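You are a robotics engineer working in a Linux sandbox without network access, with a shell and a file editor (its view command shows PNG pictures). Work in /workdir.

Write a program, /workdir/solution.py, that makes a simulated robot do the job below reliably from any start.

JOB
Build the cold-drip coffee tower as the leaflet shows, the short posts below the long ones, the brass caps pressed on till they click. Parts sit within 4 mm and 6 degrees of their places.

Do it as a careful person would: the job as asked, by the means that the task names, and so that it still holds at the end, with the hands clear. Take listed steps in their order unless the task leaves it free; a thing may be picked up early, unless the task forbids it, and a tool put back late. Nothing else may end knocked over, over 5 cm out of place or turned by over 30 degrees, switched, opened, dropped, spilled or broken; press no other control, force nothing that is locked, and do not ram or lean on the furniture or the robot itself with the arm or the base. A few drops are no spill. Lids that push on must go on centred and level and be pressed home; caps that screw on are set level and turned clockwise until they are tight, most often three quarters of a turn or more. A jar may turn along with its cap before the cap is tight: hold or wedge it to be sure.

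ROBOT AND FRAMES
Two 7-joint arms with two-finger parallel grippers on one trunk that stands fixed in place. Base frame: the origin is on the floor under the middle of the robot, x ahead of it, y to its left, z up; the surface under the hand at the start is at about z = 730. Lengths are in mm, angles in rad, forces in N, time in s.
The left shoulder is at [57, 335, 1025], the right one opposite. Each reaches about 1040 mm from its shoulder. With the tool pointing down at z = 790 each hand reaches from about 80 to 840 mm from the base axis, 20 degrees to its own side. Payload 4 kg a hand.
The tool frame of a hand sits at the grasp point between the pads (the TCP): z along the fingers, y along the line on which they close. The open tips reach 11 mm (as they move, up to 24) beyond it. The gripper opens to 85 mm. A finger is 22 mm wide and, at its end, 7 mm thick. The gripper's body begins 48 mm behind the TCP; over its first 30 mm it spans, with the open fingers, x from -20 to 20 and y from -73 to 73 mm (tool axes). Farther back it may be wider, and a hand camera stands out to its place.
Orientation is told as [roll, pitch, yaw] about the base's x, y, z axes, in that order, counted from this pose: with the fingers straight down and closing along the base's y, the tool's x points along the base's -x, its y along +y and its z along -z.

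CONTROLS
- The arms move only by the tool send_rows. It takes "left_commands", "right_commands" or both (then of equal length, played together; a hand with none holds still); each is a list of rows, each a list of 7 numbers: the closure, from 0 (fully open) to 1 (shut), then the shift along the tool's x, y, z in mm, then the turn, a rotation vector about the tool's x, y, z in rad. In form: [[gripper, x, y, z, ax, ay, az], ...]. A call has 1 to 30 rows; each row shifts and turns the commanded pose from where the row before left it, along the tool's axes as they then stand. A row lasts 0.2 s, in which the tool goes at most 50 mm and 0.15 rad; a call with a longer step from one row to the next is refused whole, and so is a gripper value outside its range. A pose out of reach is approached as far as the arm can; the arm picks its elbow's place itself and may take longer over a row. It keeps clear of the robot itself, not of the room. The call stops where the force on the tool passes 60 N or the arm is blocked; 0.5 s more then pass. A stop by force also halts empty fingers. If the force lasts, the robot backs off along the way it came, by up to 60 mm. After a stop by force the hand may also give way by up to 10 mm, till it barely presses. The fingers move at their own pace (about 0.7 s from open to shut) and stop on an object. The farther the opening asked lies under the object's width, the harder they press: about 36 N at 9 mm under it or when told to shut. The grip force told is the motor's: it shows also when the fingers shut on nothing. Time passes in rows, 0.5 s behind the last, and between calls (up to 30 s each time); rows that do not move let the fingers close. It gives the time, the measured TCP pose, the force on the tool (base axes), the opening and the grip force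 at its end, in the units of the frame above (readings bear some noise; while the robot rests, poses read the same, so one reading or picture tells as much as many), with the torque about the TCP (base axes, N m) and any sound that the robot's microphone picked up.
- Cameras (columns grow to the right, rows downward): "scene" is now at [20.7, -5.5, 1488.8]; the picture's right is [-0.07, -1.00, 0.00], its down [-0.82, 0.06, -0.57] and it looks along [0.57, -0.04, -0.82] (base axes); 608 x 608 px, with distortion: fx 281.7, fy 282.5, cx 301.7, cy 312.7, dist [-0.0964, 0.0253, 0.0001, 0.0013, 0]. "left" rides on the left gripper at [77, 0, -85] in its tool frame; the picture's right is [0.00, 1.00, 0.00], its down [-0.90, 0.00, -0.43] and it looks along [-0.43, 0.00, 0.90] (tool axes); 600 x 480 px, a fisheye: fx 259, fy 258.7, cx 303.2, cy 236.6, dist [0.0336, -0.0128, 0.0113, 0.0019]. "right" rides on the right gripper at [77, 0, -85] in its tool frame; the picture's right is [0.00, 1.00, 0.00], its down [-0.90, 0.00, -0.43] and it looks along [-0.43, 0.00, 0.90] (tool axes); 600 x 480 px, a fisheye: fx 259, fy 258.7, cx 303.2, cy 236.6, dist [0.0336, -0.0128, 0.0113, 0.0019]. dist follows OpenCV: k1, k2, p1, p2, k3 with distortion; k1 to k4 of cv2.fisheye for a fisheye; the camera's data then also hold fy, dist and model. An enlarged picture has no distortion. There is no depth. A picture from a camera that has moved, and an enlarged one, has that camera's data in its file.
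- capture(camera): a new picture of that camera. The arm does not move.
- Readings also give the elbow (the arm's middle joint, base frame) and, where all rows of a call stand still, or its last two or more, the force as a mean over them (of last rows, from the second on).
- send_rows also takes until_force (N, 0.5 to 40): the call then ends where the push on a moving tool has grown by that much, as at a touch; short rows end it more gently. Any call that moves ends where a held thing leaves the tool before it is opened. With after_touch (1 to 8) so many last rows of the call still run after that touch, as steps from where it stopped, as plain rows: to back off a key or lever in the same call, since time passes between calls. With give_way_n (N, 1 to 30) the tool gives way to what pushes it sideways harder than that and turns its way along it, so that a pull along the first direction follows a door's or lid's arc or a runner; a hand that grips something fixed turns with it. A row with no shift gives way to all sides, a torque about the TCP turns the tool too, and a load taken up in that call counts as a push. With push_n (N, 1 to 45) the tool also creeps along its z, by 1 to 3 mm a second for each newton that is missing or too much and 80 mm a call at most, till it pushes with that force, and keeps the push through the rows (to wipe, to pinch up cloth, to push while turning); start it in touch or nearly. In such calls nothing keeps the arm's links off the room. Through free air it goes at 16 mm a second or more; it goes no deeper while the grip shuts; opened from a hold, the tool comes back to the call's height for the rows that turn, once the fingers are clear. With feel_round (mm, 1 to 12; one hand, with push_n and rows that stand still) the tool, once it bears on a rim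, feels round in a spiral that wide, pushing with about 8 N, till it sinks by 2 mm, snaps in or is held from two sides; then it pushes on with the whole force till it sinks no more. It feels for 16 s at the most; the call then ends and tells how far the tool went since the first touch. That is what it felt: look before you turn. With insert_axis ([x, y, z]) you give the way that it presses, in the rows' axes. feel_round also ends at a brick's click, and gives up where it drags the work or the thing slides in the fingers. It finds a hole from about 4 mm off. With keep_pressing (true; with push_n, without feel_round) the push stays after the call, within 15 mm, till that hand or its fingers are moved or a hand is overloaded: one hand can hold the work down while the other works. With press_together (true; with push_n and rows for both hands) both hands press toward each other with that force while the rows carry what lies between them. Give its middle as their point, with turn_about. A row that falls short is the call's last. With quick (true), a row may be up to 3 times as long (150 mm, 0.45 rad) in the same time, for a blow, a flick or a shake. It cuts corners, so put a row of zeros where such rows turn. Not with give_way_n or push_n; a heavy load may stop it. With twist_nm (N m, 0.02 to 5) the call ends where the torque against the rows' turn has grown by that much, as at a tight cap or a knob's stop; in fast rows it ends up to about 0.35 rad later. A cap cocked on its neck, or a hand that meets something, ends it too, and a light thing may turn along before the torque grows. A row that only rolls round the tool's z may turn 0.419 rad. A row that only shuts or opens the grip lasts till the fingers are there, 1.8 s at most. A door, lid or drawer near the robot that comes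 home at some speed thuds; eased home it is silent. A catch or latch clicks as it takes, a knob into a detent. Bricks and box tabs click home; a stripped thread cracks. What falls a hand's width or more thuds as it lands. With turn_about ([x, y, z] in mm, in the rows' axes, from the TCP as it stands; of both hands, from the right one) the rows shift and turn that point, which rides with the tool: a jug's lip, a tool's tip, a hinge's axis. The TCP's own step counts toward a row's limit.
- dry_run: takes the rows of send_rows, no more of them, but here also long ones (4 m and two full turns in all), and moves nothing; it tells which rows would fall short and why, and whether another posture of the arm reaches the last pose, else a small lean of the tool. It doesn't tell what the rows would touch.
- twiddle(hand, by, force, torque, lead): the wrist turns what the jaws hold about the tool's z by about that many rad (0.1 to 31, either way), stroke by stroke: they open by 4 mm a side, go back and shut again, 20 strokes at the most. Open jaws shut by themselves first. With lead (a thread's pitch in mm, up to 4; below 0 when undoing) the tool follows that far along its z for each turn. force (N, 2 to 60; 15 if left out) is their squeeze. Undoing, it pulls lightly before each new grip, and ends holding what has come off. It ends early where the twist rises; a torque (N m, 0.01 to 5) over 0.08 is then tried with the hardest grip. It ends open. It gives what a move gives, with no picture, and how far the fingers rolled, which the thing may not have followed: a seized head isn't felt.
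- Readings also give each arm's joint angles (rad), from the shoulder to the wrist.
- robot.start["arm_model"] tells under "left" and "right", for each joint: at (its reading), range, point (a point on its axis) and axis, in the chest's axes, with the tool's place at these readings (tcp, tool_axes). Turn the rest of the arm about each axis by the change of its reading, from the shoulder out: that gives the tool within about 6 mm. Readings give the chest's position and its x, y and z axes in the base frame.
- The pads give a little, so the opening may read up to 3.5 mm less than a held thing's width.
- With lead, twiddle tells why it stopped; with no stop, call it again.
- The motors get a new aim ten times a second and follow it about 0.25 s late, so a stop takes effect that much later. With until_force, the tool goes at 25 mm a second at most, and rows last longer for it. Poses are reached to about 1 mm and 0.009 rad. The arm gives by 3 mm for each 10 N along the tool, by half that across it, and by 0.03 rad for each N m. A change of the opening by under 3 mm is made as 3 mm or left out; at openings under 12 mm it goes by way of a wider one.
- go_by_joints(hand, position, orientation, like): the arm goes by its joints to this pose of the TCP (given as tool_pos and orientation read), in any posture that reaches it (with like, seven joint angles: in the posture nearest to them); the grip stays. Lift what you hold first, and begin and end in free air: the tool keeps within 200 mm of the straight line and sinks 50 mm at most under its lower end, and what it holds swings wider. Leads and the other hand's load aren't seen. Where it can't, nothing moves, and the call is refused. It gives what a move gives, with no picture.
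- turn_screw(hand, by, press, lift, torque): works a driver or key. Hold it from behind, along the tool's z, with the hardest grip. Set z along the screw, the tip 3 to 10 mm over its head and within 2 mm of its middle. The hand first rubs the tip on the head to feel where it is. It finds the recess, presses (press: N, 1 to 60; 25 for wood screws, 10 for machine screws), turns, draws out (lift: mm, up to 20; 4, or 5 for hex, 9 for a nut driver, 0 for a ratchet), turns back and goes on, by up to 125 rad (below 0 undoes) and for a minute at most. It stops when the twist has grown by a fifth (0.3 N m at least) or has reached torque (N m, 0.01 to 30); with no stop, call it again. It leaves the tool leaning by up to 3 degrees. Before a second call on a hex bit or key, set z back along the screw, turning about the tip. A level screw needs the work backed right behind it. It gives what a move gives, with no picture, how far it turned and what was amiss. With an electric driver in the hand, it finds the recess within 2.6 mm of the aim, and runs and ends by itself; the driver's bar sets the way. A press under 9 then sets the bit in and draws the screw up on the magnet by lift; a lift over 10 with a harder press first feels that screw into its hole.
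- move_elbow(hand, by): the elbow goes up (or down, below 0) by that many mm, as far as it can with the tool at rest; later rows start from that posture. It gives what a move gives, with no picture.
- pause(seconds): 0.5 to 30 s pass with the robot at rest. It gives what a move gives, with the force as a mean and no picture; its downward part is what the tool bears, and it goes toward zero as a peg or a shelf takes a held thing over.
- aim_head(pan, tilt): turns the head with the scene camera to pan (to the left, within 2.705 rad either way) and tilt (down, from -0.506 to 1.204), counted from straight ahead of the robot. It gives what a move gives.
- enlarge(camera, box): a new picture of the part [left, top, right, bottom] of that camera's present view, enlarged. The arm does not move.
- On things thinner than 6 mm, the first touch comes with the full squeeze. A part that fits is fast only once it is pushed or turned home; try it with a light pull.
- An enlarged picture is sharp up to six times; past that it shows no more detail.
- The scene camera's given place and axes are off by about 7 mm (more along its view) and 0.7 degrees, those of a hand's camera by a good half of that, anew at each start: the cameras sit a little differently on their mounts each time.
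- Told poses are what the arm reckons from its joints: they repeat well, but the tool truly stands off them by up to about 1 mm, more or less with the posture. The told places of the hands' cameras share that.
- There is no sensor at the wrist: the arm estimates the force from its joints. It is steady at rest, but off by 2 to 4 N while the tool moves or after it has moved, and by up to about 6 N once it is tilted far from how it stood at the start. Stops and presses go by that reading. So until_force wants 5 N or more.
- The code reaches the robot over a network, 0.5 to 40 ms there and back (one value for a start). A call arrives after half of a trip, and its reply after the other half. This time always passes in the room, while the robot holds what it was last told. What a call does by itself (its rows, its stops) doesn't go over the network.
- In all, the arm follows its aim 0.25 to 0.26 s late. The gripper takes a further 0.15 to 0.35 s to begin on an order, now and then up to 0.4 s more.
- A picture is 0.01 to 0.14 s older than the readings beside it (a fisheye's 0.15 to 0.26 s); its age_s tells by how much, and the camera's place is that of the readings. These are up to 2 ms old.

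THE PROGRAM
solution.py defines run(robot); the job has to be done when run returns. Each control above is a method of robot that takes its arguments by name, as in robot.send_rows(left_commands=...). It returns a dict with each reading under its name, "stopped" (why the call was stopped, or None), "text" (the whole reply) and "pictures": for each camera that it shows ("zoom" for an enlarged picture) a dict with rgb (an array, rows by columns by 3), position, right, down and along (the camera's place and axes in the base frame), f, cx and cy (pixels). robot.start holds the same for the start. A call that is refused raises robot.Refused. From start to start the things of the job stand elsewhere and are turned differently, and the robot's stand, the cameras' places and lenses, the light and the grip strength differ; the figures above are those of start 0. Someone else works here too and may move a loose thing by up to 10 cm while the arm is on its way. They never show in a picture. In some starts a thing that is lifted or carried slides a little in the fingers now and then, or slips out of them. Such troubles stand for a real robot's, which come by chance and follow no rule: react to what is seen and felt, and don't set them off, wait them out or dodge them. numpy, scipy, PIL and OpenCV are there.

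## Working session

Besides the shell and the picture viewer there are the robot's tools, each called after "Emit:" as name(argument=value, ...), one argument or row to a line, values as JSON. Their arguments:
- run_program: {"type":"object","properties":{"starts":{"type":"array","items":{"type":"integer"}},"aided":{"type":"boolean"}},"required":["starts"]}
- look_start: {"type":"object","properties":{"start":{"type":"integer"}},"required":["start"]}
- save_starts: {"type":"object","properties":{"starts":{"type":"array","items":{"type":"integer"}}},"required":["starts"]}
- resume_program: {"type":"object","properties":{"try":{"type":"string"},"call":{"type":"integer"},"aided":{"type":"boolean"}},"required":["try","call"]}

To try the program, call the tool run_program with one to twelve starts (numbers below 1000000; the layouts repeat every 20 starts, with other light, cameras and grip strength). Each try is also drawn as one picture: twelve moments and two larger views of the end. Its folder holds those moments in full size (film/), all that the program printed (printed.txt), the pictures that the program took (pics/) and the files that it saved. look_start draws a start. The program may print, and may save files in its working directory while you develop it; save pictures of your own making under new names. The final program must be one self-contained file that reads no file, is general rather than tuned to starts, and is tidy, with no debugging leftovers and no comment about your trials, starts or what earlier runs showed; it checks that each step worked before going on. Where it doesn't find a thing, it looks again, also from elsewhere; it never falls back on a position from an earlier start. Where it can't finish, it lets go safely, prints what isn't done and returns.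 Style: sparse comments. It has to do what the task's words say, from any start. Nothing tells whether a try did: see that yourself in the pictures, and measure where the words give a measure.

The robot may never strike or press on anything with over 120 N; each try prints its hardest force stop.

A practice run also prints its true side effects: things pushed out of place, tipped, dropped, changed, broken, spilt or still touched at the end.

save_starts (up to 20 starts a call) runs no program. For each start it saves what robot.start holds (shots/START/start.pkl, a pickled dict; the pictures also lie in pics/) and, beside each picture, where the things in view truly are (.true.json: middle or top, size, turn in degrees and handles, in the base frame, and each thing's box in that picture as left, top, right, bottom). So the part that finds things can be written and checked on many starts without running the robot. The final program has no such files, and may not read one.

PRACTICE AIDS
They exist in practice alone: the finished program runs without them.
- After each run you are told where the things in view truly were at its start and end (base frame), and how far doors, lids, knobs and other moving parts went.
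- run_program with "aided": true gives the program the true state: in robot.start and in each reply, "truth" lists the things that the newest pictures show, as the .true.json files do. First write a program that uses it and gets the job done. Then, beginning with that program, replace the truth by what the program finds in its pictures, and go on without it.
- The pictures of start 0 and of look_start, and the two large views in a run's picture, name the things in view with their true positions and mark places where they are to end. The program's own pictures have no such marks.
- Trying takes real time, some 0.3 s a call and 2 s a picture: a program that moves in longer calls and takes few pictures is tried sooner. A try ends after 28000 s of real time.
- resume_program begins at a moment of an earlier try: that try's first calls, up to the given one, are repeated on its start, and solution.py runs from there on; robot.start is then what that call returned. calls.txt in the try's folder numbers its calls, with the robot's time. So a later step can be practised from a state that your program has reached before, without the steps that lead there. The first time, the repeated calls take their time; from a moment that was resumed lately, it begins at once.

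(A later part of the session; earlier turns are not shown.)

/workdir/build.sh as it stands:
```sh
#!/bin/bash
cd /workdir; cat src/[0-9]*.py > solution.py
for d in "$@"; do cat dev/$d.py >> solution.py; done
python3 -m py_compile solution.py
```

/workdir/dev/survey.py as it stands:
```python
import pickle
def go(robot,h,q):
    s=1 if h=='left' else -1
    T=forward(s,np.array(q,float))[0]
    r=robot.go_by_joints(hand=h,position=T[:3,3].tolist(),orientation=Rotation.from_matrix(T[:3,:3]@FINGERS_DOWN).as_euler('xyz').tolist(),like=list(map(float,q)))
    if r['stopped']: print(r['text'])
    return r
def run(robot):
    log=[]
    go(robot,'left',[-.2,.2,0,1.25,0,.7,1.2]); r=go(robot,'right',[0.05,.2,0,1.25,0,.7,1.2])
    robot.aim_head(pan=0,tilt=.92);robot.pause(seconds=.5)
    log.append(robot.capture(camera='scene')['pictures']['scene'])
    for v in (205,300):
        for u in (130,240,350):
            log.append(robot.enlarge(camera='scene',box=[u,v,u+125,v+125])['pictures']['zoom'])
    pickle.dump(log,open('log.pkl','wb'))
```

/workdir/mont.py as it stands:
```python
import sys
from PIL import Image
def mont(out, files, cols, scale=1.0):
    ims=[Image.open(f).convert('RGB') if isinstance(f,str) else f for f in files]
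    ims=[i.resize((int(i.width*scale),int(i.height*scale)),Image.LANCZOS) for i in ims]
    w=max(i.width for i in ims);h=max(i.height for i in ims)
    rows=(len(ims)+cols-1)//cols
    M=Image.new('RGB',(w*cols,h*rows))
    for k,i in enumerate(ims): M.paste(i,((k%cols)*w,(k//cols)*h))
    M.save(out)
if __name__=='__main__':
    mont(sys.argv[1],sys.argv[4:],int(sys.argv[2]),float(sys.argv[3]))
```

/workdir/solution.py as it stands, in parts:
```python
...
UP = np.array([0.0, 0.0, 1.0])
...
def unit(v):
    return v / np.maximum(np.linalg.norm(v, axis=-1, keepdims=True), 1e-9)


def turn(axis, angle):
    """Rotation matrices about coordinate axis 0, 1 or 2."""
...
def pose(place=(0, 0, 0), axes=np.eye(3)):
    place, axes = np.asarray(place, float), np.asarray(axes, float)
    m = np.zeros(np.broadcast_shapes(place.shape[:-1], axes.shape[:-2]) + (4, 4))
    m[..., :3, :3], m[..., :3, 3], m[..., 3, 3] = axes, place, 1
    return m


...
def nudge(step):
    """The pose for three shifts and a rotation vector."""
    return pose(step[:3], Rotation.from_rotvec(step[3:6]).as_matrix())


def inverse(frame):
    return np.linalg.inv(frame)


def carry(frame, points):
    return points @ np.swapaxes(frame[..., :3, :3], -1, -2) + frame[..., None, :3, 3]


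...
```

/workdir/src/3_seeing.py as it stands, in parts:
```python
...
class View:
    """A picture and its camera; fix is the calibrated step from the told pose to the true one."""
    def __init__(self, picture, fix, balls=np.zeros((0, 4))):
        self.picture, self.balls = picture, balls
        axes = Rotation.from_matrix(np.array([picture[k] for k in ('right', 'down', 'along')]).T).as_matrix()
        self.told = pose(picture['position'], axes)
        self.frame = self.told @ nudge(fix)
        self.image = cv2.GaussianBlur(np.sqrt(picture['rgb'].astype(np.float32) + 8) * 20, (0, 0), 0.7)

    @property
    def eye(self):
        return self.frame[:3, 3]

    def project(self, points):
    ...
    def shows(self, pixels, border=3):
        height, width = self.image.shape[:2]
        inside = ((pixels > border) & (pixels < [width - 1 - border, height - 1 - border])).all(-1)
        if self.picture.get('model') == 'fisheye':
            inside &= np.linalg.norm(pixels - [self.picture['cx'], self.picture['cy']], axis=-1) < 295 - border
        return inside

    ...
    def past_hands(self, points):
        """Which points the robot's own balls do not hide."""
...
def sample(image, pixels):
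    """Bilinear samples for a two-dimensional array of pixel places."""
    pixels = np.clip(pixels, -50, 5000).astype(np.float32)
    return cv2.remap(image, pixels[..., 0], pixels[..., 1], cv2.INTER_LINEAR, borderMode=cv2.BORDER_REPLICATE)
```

View /workdir/my/a.png

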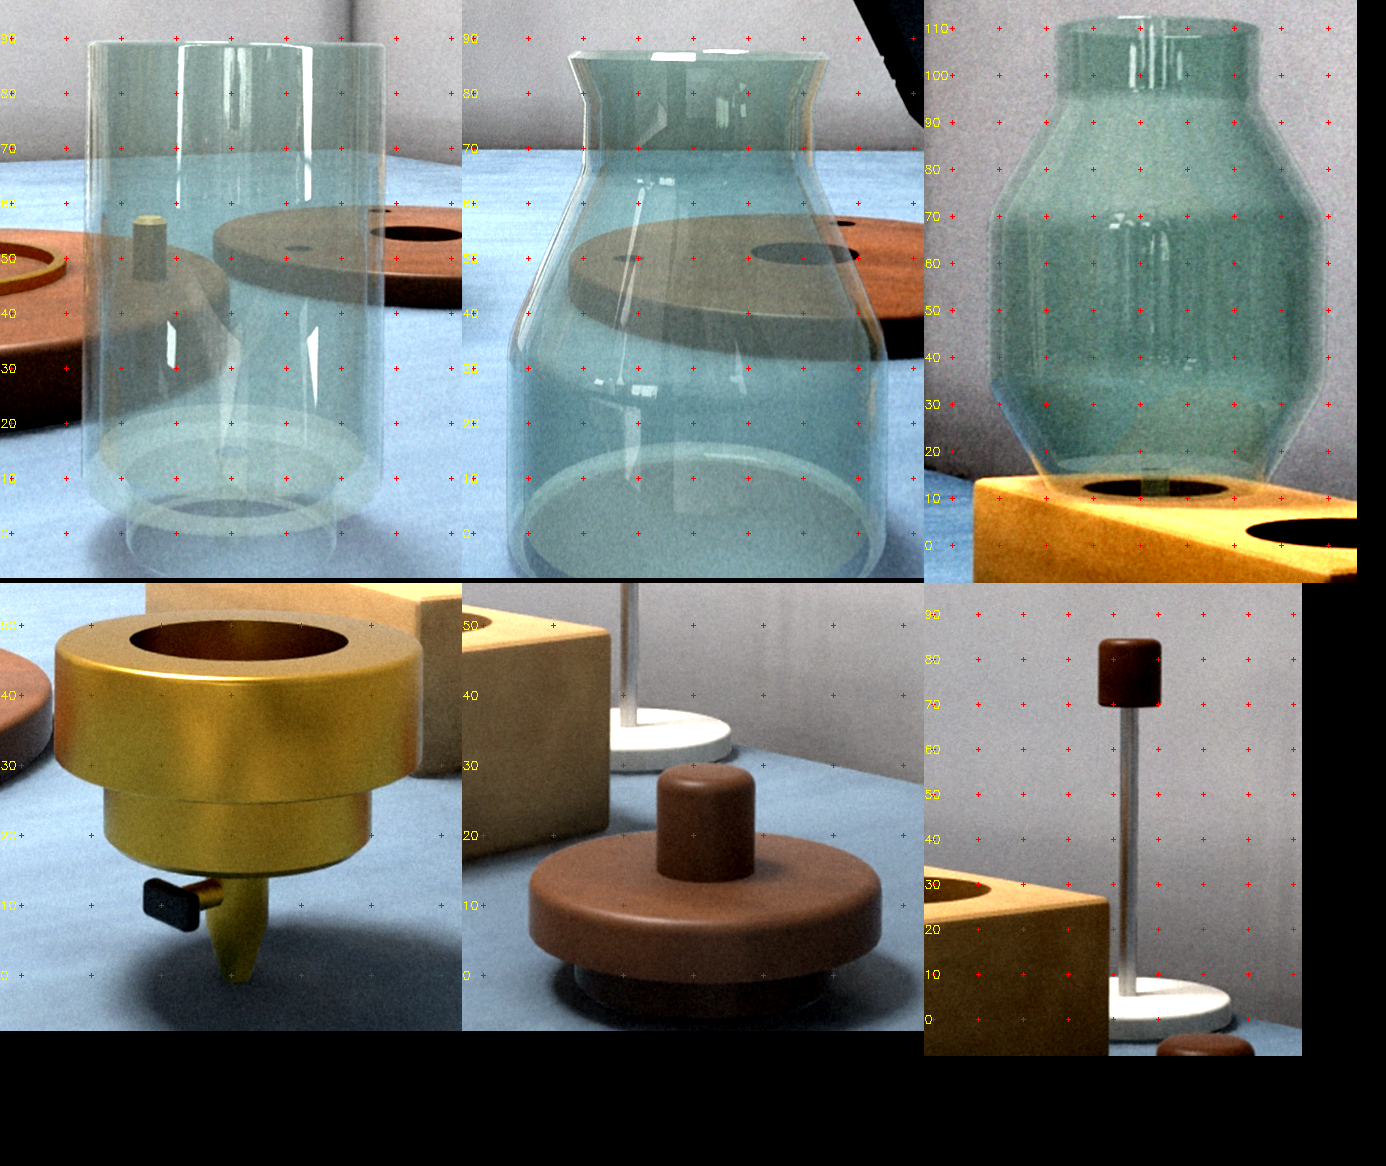

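```bash
cd /workdir; cat > src/4_shapes.py <<'EOF'
# ---------------------------------------------------------------- the parts' shapes

class Body:
    """A turned solid. Its profile runs up the outside; a third number marks a visible crease."""
    GRAIN = 0.25

    def __init__(self, profile, centre=(0, 0)):
        self.corners = np.array([p[:2] for p in profile], float)
        self.creases = [len(p) > 2 for p in profile]
        self.centre = np.array([*centre, 0.0])
        self.low = self.corners[:, 1].min() - 1
        cells = np.round((self.corners - [0, self.low]) / self.GRAIN).astype(np.int32)
        filled = cv2.fillPoly(np.zeros(cells.max(0)[::-1] + 4, np.uint8), [cells], 1)
        self.filled = cv2.erode(filled, np.ones((3, 3), np.uint8)).astype(bool)

    def contains(self, points):
        p = points - self.centre
        rows, columns = self.filled.shape
        return self.filled[np.clip((p[..., 2] - self.low) / self.GRAIN + 0.5, 0, rows - 1).astype(int),
                           np.clip(np.hypot(p[..., 0], p[..., 1]) / self.GRAIN + 0.5, 0, columns - 1).astype(int)]

    def edges(self, eye, step):
        """Points and tangents of the silhouette and creases as seen from eye."""
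        eye = eye - self.centre
        reach, bearing = max(np.hypot(*eye[:2]), 1e-6), np.arctan2(eye[1], eye[0])
        normals = np.diff(self.corners, axis=0)[:, ::-1] * [1, -1]
        found = []
        for i in range(1, len(self.corners) - 1):
            r, z = self.corners[i]
            points, tangents, angles = circle(r, z, step)
            facing = np.outer(reach * np.cos(angles - bearing) - r, normals[i - 1:i + 1, 0]) \
                + (eye[2] - z) * normals[i - 1:i + 1, 1]
            convex = np.linalg.det(normals[i - 1:i + 1]) > 0
            keep = (convex & (facing.prod(1) < 0)) | self.creases[i]
            found.append((points[keep], tangents[keep]))
            (r1, z1), (out, up) = self.corners[i + 1], normals[i]
            if out > 0 and abs(r - up * (eye[2] - z) / out) < reach:
                half = np.arccos((r - up * (eye[2] - z) / out) / reach)
                count = round(np.hypot(r1 - r, z1 - z) / step)
                t = (np.arange(count)[:, None] + 0.5) / max(count, 1)
                for angle in (bearing - half, bearing + half):
                    a, b = (np.array([u * np.cos(angle), u * np.sin(angle), v]) for u, v in ((r, z), (r1, z1)))
                    found.append((a + t * (b - a), np.tile(unit(b - a), (count, 1))))
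        return np.vstack([f[0] for f in found]) + self.centre, np.vstack([f[1] for f in found])


def circle(radius, z, step):
    angles = np.linspace(0, 2 * np.pi, int(np.clip(2 * np.pi * radius / step, 14, 140)), endpoint=False)
    c, s = np.cos(angles), np.sin(angles)
    return np.c_[radius * c, radius * s, z + 0 * c], np.c_[-s, c, 0 * c], angles


@dataclass(eq=False)
class Shape:
    name: str
    material: str
    bodies: list
    hull: list                                      # cylinders (radius, low, high) that enclose it
    holes: list = field(default_factory=list)       # (place, radius) of further round edges

    @property
    def height(self):
        return self.hull[-1][2]

    @property
    def radius(self):
        return max(h[0] for h in self.hull)

    def edges(self, eye, step):
        found = [body.edges(eye, step) for body in self.bodies]
        for place, radius in self.holes:
            points, tangents, _ = circle(radius, 0, step / 2)
            found.append((points + place, tangents))
        return np.vstack([f[0] for f in found]), np.vstack([f[1] for f in found])

    def balls(self):
        """Balls that cover the part, for planning while it is held."""
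        found = []
        for radius, low, high in self.hull:
            size = max(min(radius, (high - low) / 2, 14), 3)
            ring = circle(radius - size, 0, 1.3 * size)[0] if radius > size + 1 else np.zeros((1, 3))
            for z in np.linspace(low + size, high - size, int((high - low) / (1.5 * size)) + 1):
                found += [(x, y, z, size + 1) for x, y, _ in ring]
        return np.array(found)


BASE_TOP, PEG_LENGTH, PIN_LENGTH, SHELF_THICKNESS = 20.0, 18.0, 28.0, 12.0
POST_PLACES = 64 * turn(2, np.arange(3) * 2 * np.pi / 3)[:, :, 0]
THIRD = 2 * np.pi / 3


def pin_profile(low, top):
    return [(5, low), (5, top - 1.4, 1), (3.7, top, 1), (0, top)]


def post_shape(name, length):
    top = length + PIN_LENGTH
    profile = [(0, 0), (9, 0), (10, 1), (10, length - 1), (9, length, 1)] + pin_profile(length, top)
    return Shape(name, 'pale', [Body(profile)], [(10, 0, length), (5, length, top)])


BASE = Shape('tower base', 'dark', [
    Body([(0, 0), (86.5, 0), (88, 1.5), (88, 17.6), (87.3, 19.3), (85.6, 20), (0, 20)]),
    Body([(34.7, 20), (38, 20), (38, 24, 1), (34.7, 24, 1), (34.7, 20)]),
    *[Body([(0, 20)] + pin_profile(20, 38), p[:2]) for p in POST_PLACES]], [(88, 0, 24), (69, 24, 38)])
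SHELF = Shape('round shelf', 'dark', [
    Body([(19.5, 6), (19.5, 0, 1), (83.5, 0), (85, 1.5), (85, 10), (84.4, 11.4), (83, 12), (19.5, 12, 1), (19.5, 6)])],
    [(85, 0, 12)], [(p + 12 * UP, 5.6) for p in POST_PLACES])
SHORT_POST, LONG_POST = post_shape('short post', 100), post_shape('long post', 140)
CARAFE = Shape('glass carafe', 'glass', [
    Body([(0, 0), (32.5, 0), (34, 1.5), (34, 33), (20.5, 66), (20.5, 78), (23.3, 86, 1), (20.8, 86, 1),
          (18, 78), (18, 66), (31.5, 33), (31.5, 3), (0, 3)])], [(34, 0, 46), (29, 46, 60), (23.5, 60, 86)])
CYLINDER = Shape('glass cylinder', 'glass', [
    Body([(0, 0), (18.7, 0), (18.7, 10), (27, 10), (27, 90, 1), (24.3, 90, 1), (24.3, 14, 1), (0, 14)])],
    [(19, 0, 10), (27, 10, 90)])
FLASK = Shape('water flask', 'glass', [
    Body([(0, 0), (15, 0), (15, 12), (23, 12), (36, 34), (36, 70), (21.5, 95), (21.5, 110, 1), (19, 110, 1),
          (19, 95), (33.5, 70), (33.5, 34), (21, 15), (0, 15)])],
    [(15, 0, 12), (30, 12, 24), (36, 24, 82), (29, 82, 95), (21.5, 95, 110)])
FILTER = Shape('coffee filter', 'white', [
    Body([(0, 0), (23, 0), (23, 3.5), (22.5, 4), (2, 4), (2, 70), (7, 70), (7, 83.3), (5.3, 85), (0, 85)])],
    [(23, 0, 4), (2, 4, 70), (7, 70, 85)])
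VALVE = Shape('drip valve', 'brass', [
    Body([(0, 0), (2, 0), (4.5, 8), (4.5, 20), (17.5, 20), (19, 21.5), (19, 32), (26, 32), (26, 46.8), (24.8, 48),
          (15.6, 48, 1), (15.6, 35), (0, 35)])], [(15, 0, 20), (19, 20, 32), (26, 32, 48)])
STOPPER = Shape('flask stopper', 'dark', [
    Body([(0, 0), (17.5, 0), (18.5, 1), (18.5, 7), (25, 7), (25, 13.8), (23.8, 15), (7, 15, 1), (7, 28), (5, 30),
          (0, 30)])], [(18.5, 0, 7), (25, 7, 15), (7, 15, 30)])
CAP = Shape('brass cap', 'brass', [
    Body([(0, 18), (5.5, 18), (5.5, 0, 1), (9.5, 0), (9.5, 18), (7.5, 24), (3.5, 26.6), (0, 27)])], [(9.5, 0, 27)])


@dataclass(eq=False)
class Part:
    shape: Shape
    frame: np.ndarray
    built: bool = False


# ---------------------------------------------------------------- fitting shapes to pictures

RAY_STEPS = np.r_[0.8, 1.5, 2.5, np.arange(4, 30, 2), np.arange(30, 200, 4)]


def outline(shape, frame, view, others=(), spacing=7):
    """The visible edge points and tangents of a shape, in its own frame."""
    step = np.clip(spacing / view.scale(frame[:3, 3] + frame[:3, 2] * shape.height / 2), 0.7, 8)
    points, tangents = shape.edges(carry(inverse(frame), view.eye[None])[0], step)
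    world = carry(frame, points)
    keep = view.shows(view.project(world), 6) & view.past_hands(world)
    points, tangents, world = points[keep], tangents[keep], world[keep]
    rays = unit(view.eye - world)
    hidden = np.zeros(len(points), bool)
    for part in [Part(shape, frame), *others]:
        if part.shape.material != 'glass':
            middle = part.frame[:3, 3] + part.frame[:3, 2] * part.shape.height / 2 - world
            size = np.hypot(part.shape.radius, part.shape.height / 2)
            near = np.linalg.norm(np.cross(middle, rays), axis=1) < size
            begin = np.maximum((middle * rays).sum(1) - size, 0)[near, None]
            along = np.minimum(begin + RAY_STEPS, np.linalg.norm(view.eye - world[near], axis=1)[:, None])
            local = carry(inverse(part.frame), world[near, None] + along[..., None] * rays[near, None])
            for body in part.shape.bodies:
                hidden[near] |= body.contains(local).any(1)
    return points[~hidden], tangents[~hidden]


def in_picture(view, frame, points, tangents):
    """Pixel places and unit normals of edge points."""
    pixels = view.project(carry(frame, points))
    along = unit(view.project(carry(frame, points + 0.1 * tangents)) - pixels)
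    return pixels, along[..., ::-1] * [1, -1]


def edge_field(view, sharp, spread):
    """Edge directions as doubled angles, weighted by how far they stand above the grain."""
    image = cv2.GaussianBlur(view.image, (0, 0), sharp)
    gx, gy = cv2.Sobel(image, cv2.CV_32F, 1, 0), cv2.Sobel(image, cv2.CV_32F, 0, 1)
    power = (gx * gx + gy * gy).sum(2)
    doubled = np.dstack([(gx * gx - gy * gy).sum(2), 2 * (gx * gy).sum(2)])
    doubled /= (power + 5 * np.median(power[view.picture['rgb'].max(2) > 45]) + 1e-3)[..., None]
    return cv2.GaussianBlur(doubled, (0, 0), spread)


def match(view, field_, frames, points, tangents):
    """How well the outline lies on the picture's edges, for each of many poses."""
    scores = []
    for some in np.array_split(frames, len(frames) // 2000 + 1):
        pixels, n = in_picture(view, some, points, tangents)
        c, s = np.moveaxis(sample(field_, pixels), -1, 0)
        agree = c * (n[..., 0] ** 2 - n[..., 1] ** 2) + 2 * s * n[..., 0] * n[..., 1]
        scores.append((agree * view.shows(pixels)).mean(1))
    return np.concatenate(scores)


def nearest_edges(view, pixels, normals, reach):
    """For each point the offset along its normal of the likeliest edge, and how clear that is."""
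    offsets = np.arange(-reach - 1.5, reach + 1.6, 0.5)
    line = pixels[:, None] + offsets[:, None] * normals[:, None]
    beside = normals[:, None, ::-1] * [1, -1]
    colours = sum(sample(view.image, line + k * beside) for k in (-3, -1.5, 0, 1.5, 3)) / 5
    slope = np.linalg.norm(colours[:, 4:] - colours[:, :-4], axis=2)
    offsets = offsets[2:-2]
    peak = (slope[:, 1:-1] >= slope[:, :-2]) & (slope[:, 1:-1] > slope[:, 2:])
    worth = peak * np.sqrt(slope[:, 1:-1]) * np.exp(-(offsets[1:-1] / reach) ** 2)
    k, rows = worth.argmax(1) + 1, np.arange(len(pixels))
    a, b, c = slope[rows, k - 1], slope[rows, k], slope[rows, k + 1]
    found = offsets[k] + 0.25 * np.clip((a - c) / np.minimum(a - 2 * b + c, -1e-6), -1, 1)
    return found, peak.any(1) * b ** 2 / (b ** 2 + (2.5 * view.grain) ** 2)


def refine(shape, frame, views, sigmas, pivot=None, others=(), reaches=(2.5, 1.8, 1.2, 0.8, 0.6, 0.5)):
    """Moves a pose onto the pictures' edges, by shifts and turns of the given sizes in pivot's frame.

    Gives the pose and the share of the outline that lies on an edge."""
    pivot = frame if pivot is None else pivot
    local, sigmas = inverse(pivot) @ frame, np.asarray(sigmas, float)
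    free, step, share = np.flatnonzero(sigmas), np.zeros(6), 0.0
    for reach in reaches:
        slopes, misses, weights, hits = [], [], [], []
        for view in views:
            points, tangents = outline(shape, frame, view, others)
            if len(points) < 8:
                continue
            pixels, normals = in_picture(view, frame, points, tangents)
            scale = view.scale(carry(frame, points).mean(0))
            miss, clear = nearest_edges(view, pixels, normals, max(reach * scale, 1.5))
            trials = np.array([pivot @ nudge(step + 0.01 * sigmas * np.eye(6)[k]) @ local for k in free])
            slopes.append(((view.project(carry(trials, points)) - pixels) * normals).sum(-1).T / 0.01)
            misses.append(miss)
            weights.append(np.c_[clear / (1 + 0.15 * scale) ** 2, 0 * clear + max(0.4 * reach * scale, 0.5)])
            hits.append(clear * (np.abs(miss) < max(0.4 * scale, 1.0)))
        if not slopes:
            return frame, 0.0
        slopes, misses, (weights, slack) = np.vstack(slopes), np.concatenate(misses), np.vstack(weights).T
        change, share = np.zeros(len(free)), np.concatenate(hits).mean()
        for _ in range(6):
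            w = weights / (1 + ((misses - slopes @ change) / slack) ** 2)
            change = np.linalg.solve(slopes.T * w @ slopes + np.eye(len(free)),
                                     slopes.T * w @ misses - step[free] / sigmas[free])
        step[free] += change * sigmas[free]
        frame = pivot @ nudge(step) @ local
    return frame, share


def search(shape, frame, views, frames, step, others=()):
    """The pose among frames, all near frame, whose outline fits the pictures best."""
    total = np.zeros(len(frames))
    for view in views:
        points, tangents = outline(shape, frame, view, others, spacing=14)
        if len(points) >= 8:
            scale = view.scale(carry(frame, points).mean(0))
            total += len(points) * match(view, edge_field(view, np.clip(0.3 * scale, 0.7, 2), max(0.45 * step * scale, 0.5)),
                                         frames, points, tangents)
    return frames[total.argmax()]


def level_grid(reach, step):
    x, y = np.meshgrid(*[np.arange(-reach, reach + 1e-6, step)] * 2)
    return np.stack([x, y, 0 * x], -1)[np.hypot(x, y) <= reach + 1e-6]


EOF
python3 - <<'EOF'
s=open('/workdir/src/3_seeing.py').read()
s=s.replace("""(0, 0), 0.7)

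""","""(0, 0), 0.7)
        column = cv2.blur(self.image, (1, 7))
        slope = np.linalg.norm(column[:, 2:] - column[:, :-2], axis=2)
        self.grain = np.median(slope[picture['rgb'][:, 1:-1].max(2) >= np.median(picture['rgb'])]) + 0.1

""",1)
open('/workdir/src/3_seeing.py','w').write(s)
EOF
./build.sh; cat > viz.py <<'EOF'
from solution import *
from PIL import Image
from mont import mont
def draw(v,parts,others=(),k=1.0,crop=None,stretch=False):
    im=v.picture['rgb'].astype(float)
    if stretch:
        lo,hi=np.percentile(im,[1,99]);im=(im-lo)/(hi-lo)*255
    im=cv2.resize(np.clip(im,0,255).astype(np.uint8),None,fx=k,fy=k,interpolation=cv2.INTER_CUBIC);U=[]
    for p in parts:
        pts,t=outline(p.shape,p.frame,v,[o for o in others if o is not p])
        for u in (v.project(carry(p.frame,pts))+.5)*k: cv2.circle(im,tuple(u.astype(int)),1,(255,0,255),-1);U.append(u)
    im=Image.fromarray(im)
    if crop and U:
        c=(np.min(U,0)+np.max(U,0))/2;h=max(np.ptp(U,axis=0).max()/2*1.15,40)
        im=im.crop((int(c[0]-h),int(c[1]-h),int(c[0]+h),int(c[1]+h))).resize((crop,crop),Image.LANCZOS)
    return im
EOF
cat > t1.py <<'EOF'
from viz import *
import pickle,time
fix=np.load('my/fix0left.npy')
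log=pickle.load(open('runs/004_start0/log.pkl','rb'))
ims=[]
for i,sh,P in((1,CYLINDER,[480,-60.5,730]),(7,CARAFE,[494,-209,730]),(11,FLASK,[687,-415,756]),(8,VALVE,[506,-307,730]),(9,STOPPER,[507,-396,730]),(10,FILTER,[631,-492,730])):
    v=View(log[i]['pic'],fix);t=time.time()
    F,q=refine(sh,pose(P),[v],[3,3,2,0,0,0]);print(sh.name,(F[:3,3]-P).round(2),q.round(2),v.grain,round(time.time()-t,2))
    ims.append(draw(v,[Part(sh,F)],k=2,crop=560,stretch=True))
mont('my/a.png',ims,3)
EOF
python3 t1.py
```

```text
glass cylinder [ 3.55 -2.79 -0.68] 0.68 1.6661897 0.03
glass carafe [ 0.39 -0.53  0.38] 0.73 1.5316304 0.02
water flask [ 2.71 -1.43  0.71] 0.41 1.5600704 0.03
drip valve [-1.82 -0.11  0.36] 0.93 1.7513944 0.04
flask stopper [-1.59 -0.82  0.13] 0.92 1.6024154 0.03
coffee filter [-0.61  1.23 -0.25] 0.51 1.4810249 0.02
```

View /workdir/my/a.png

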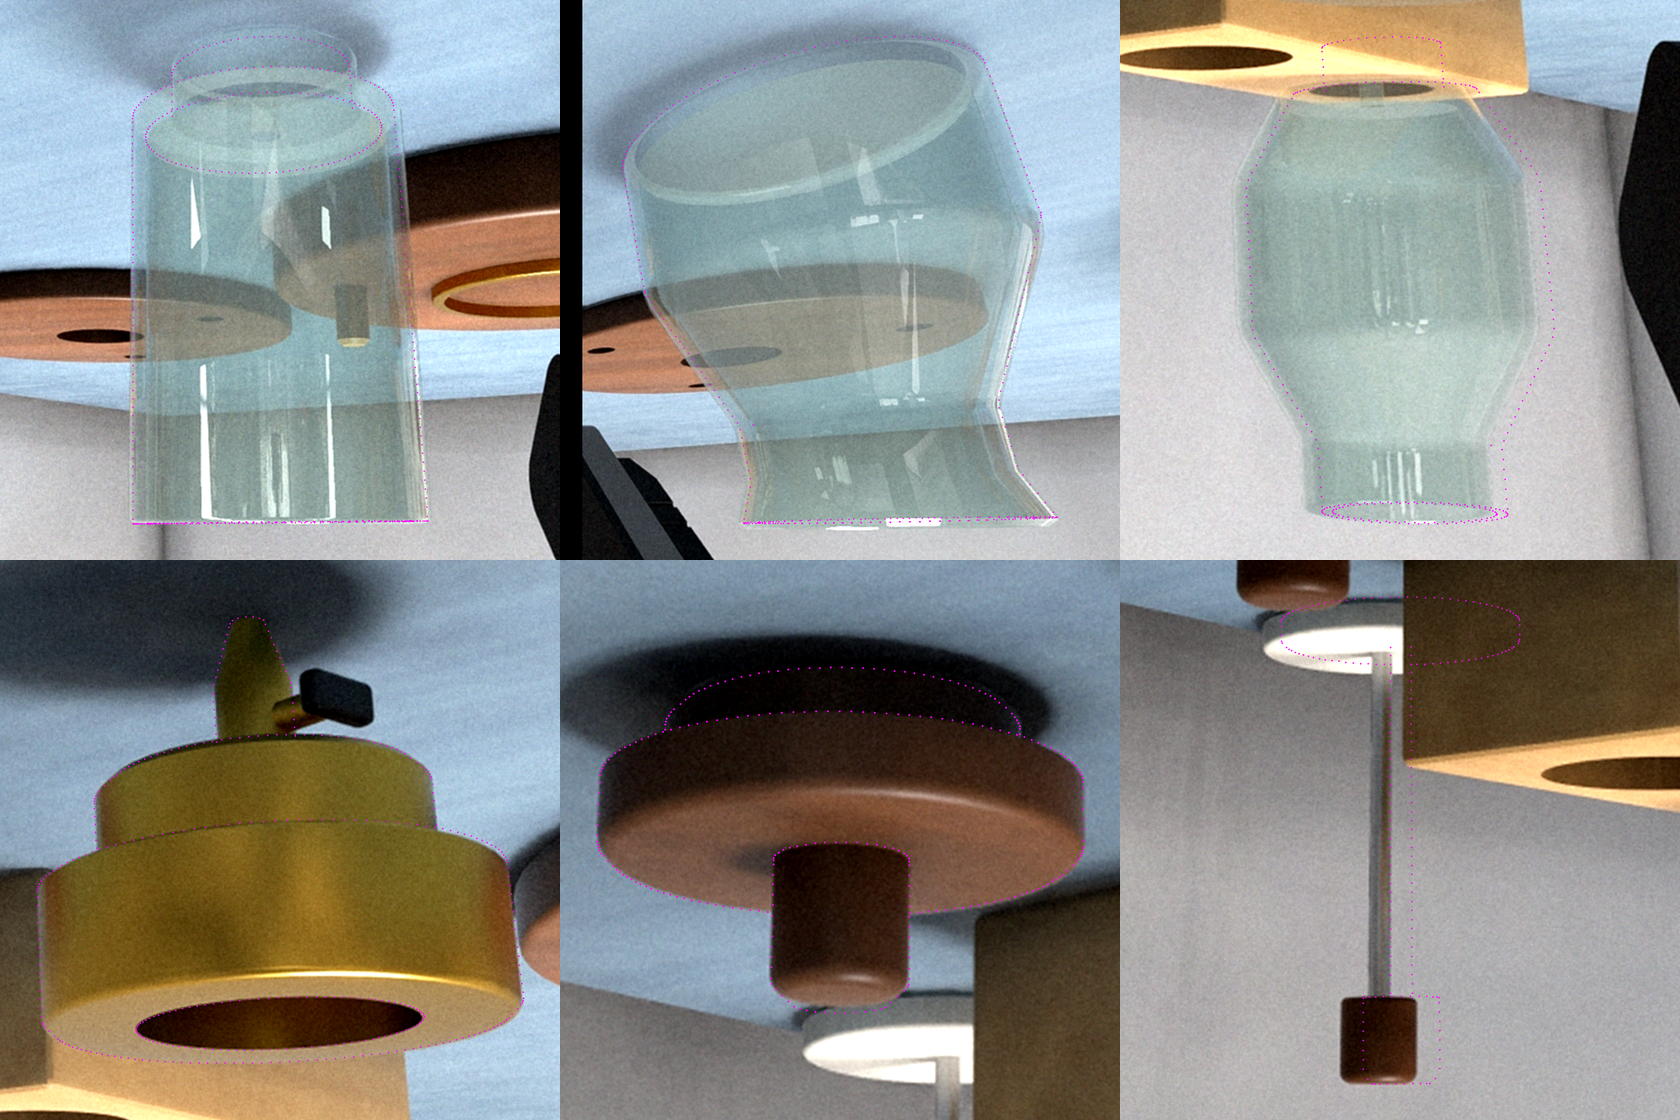

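```bash
cd /workdir
./build.sh survey
```

```text
(no output)
```

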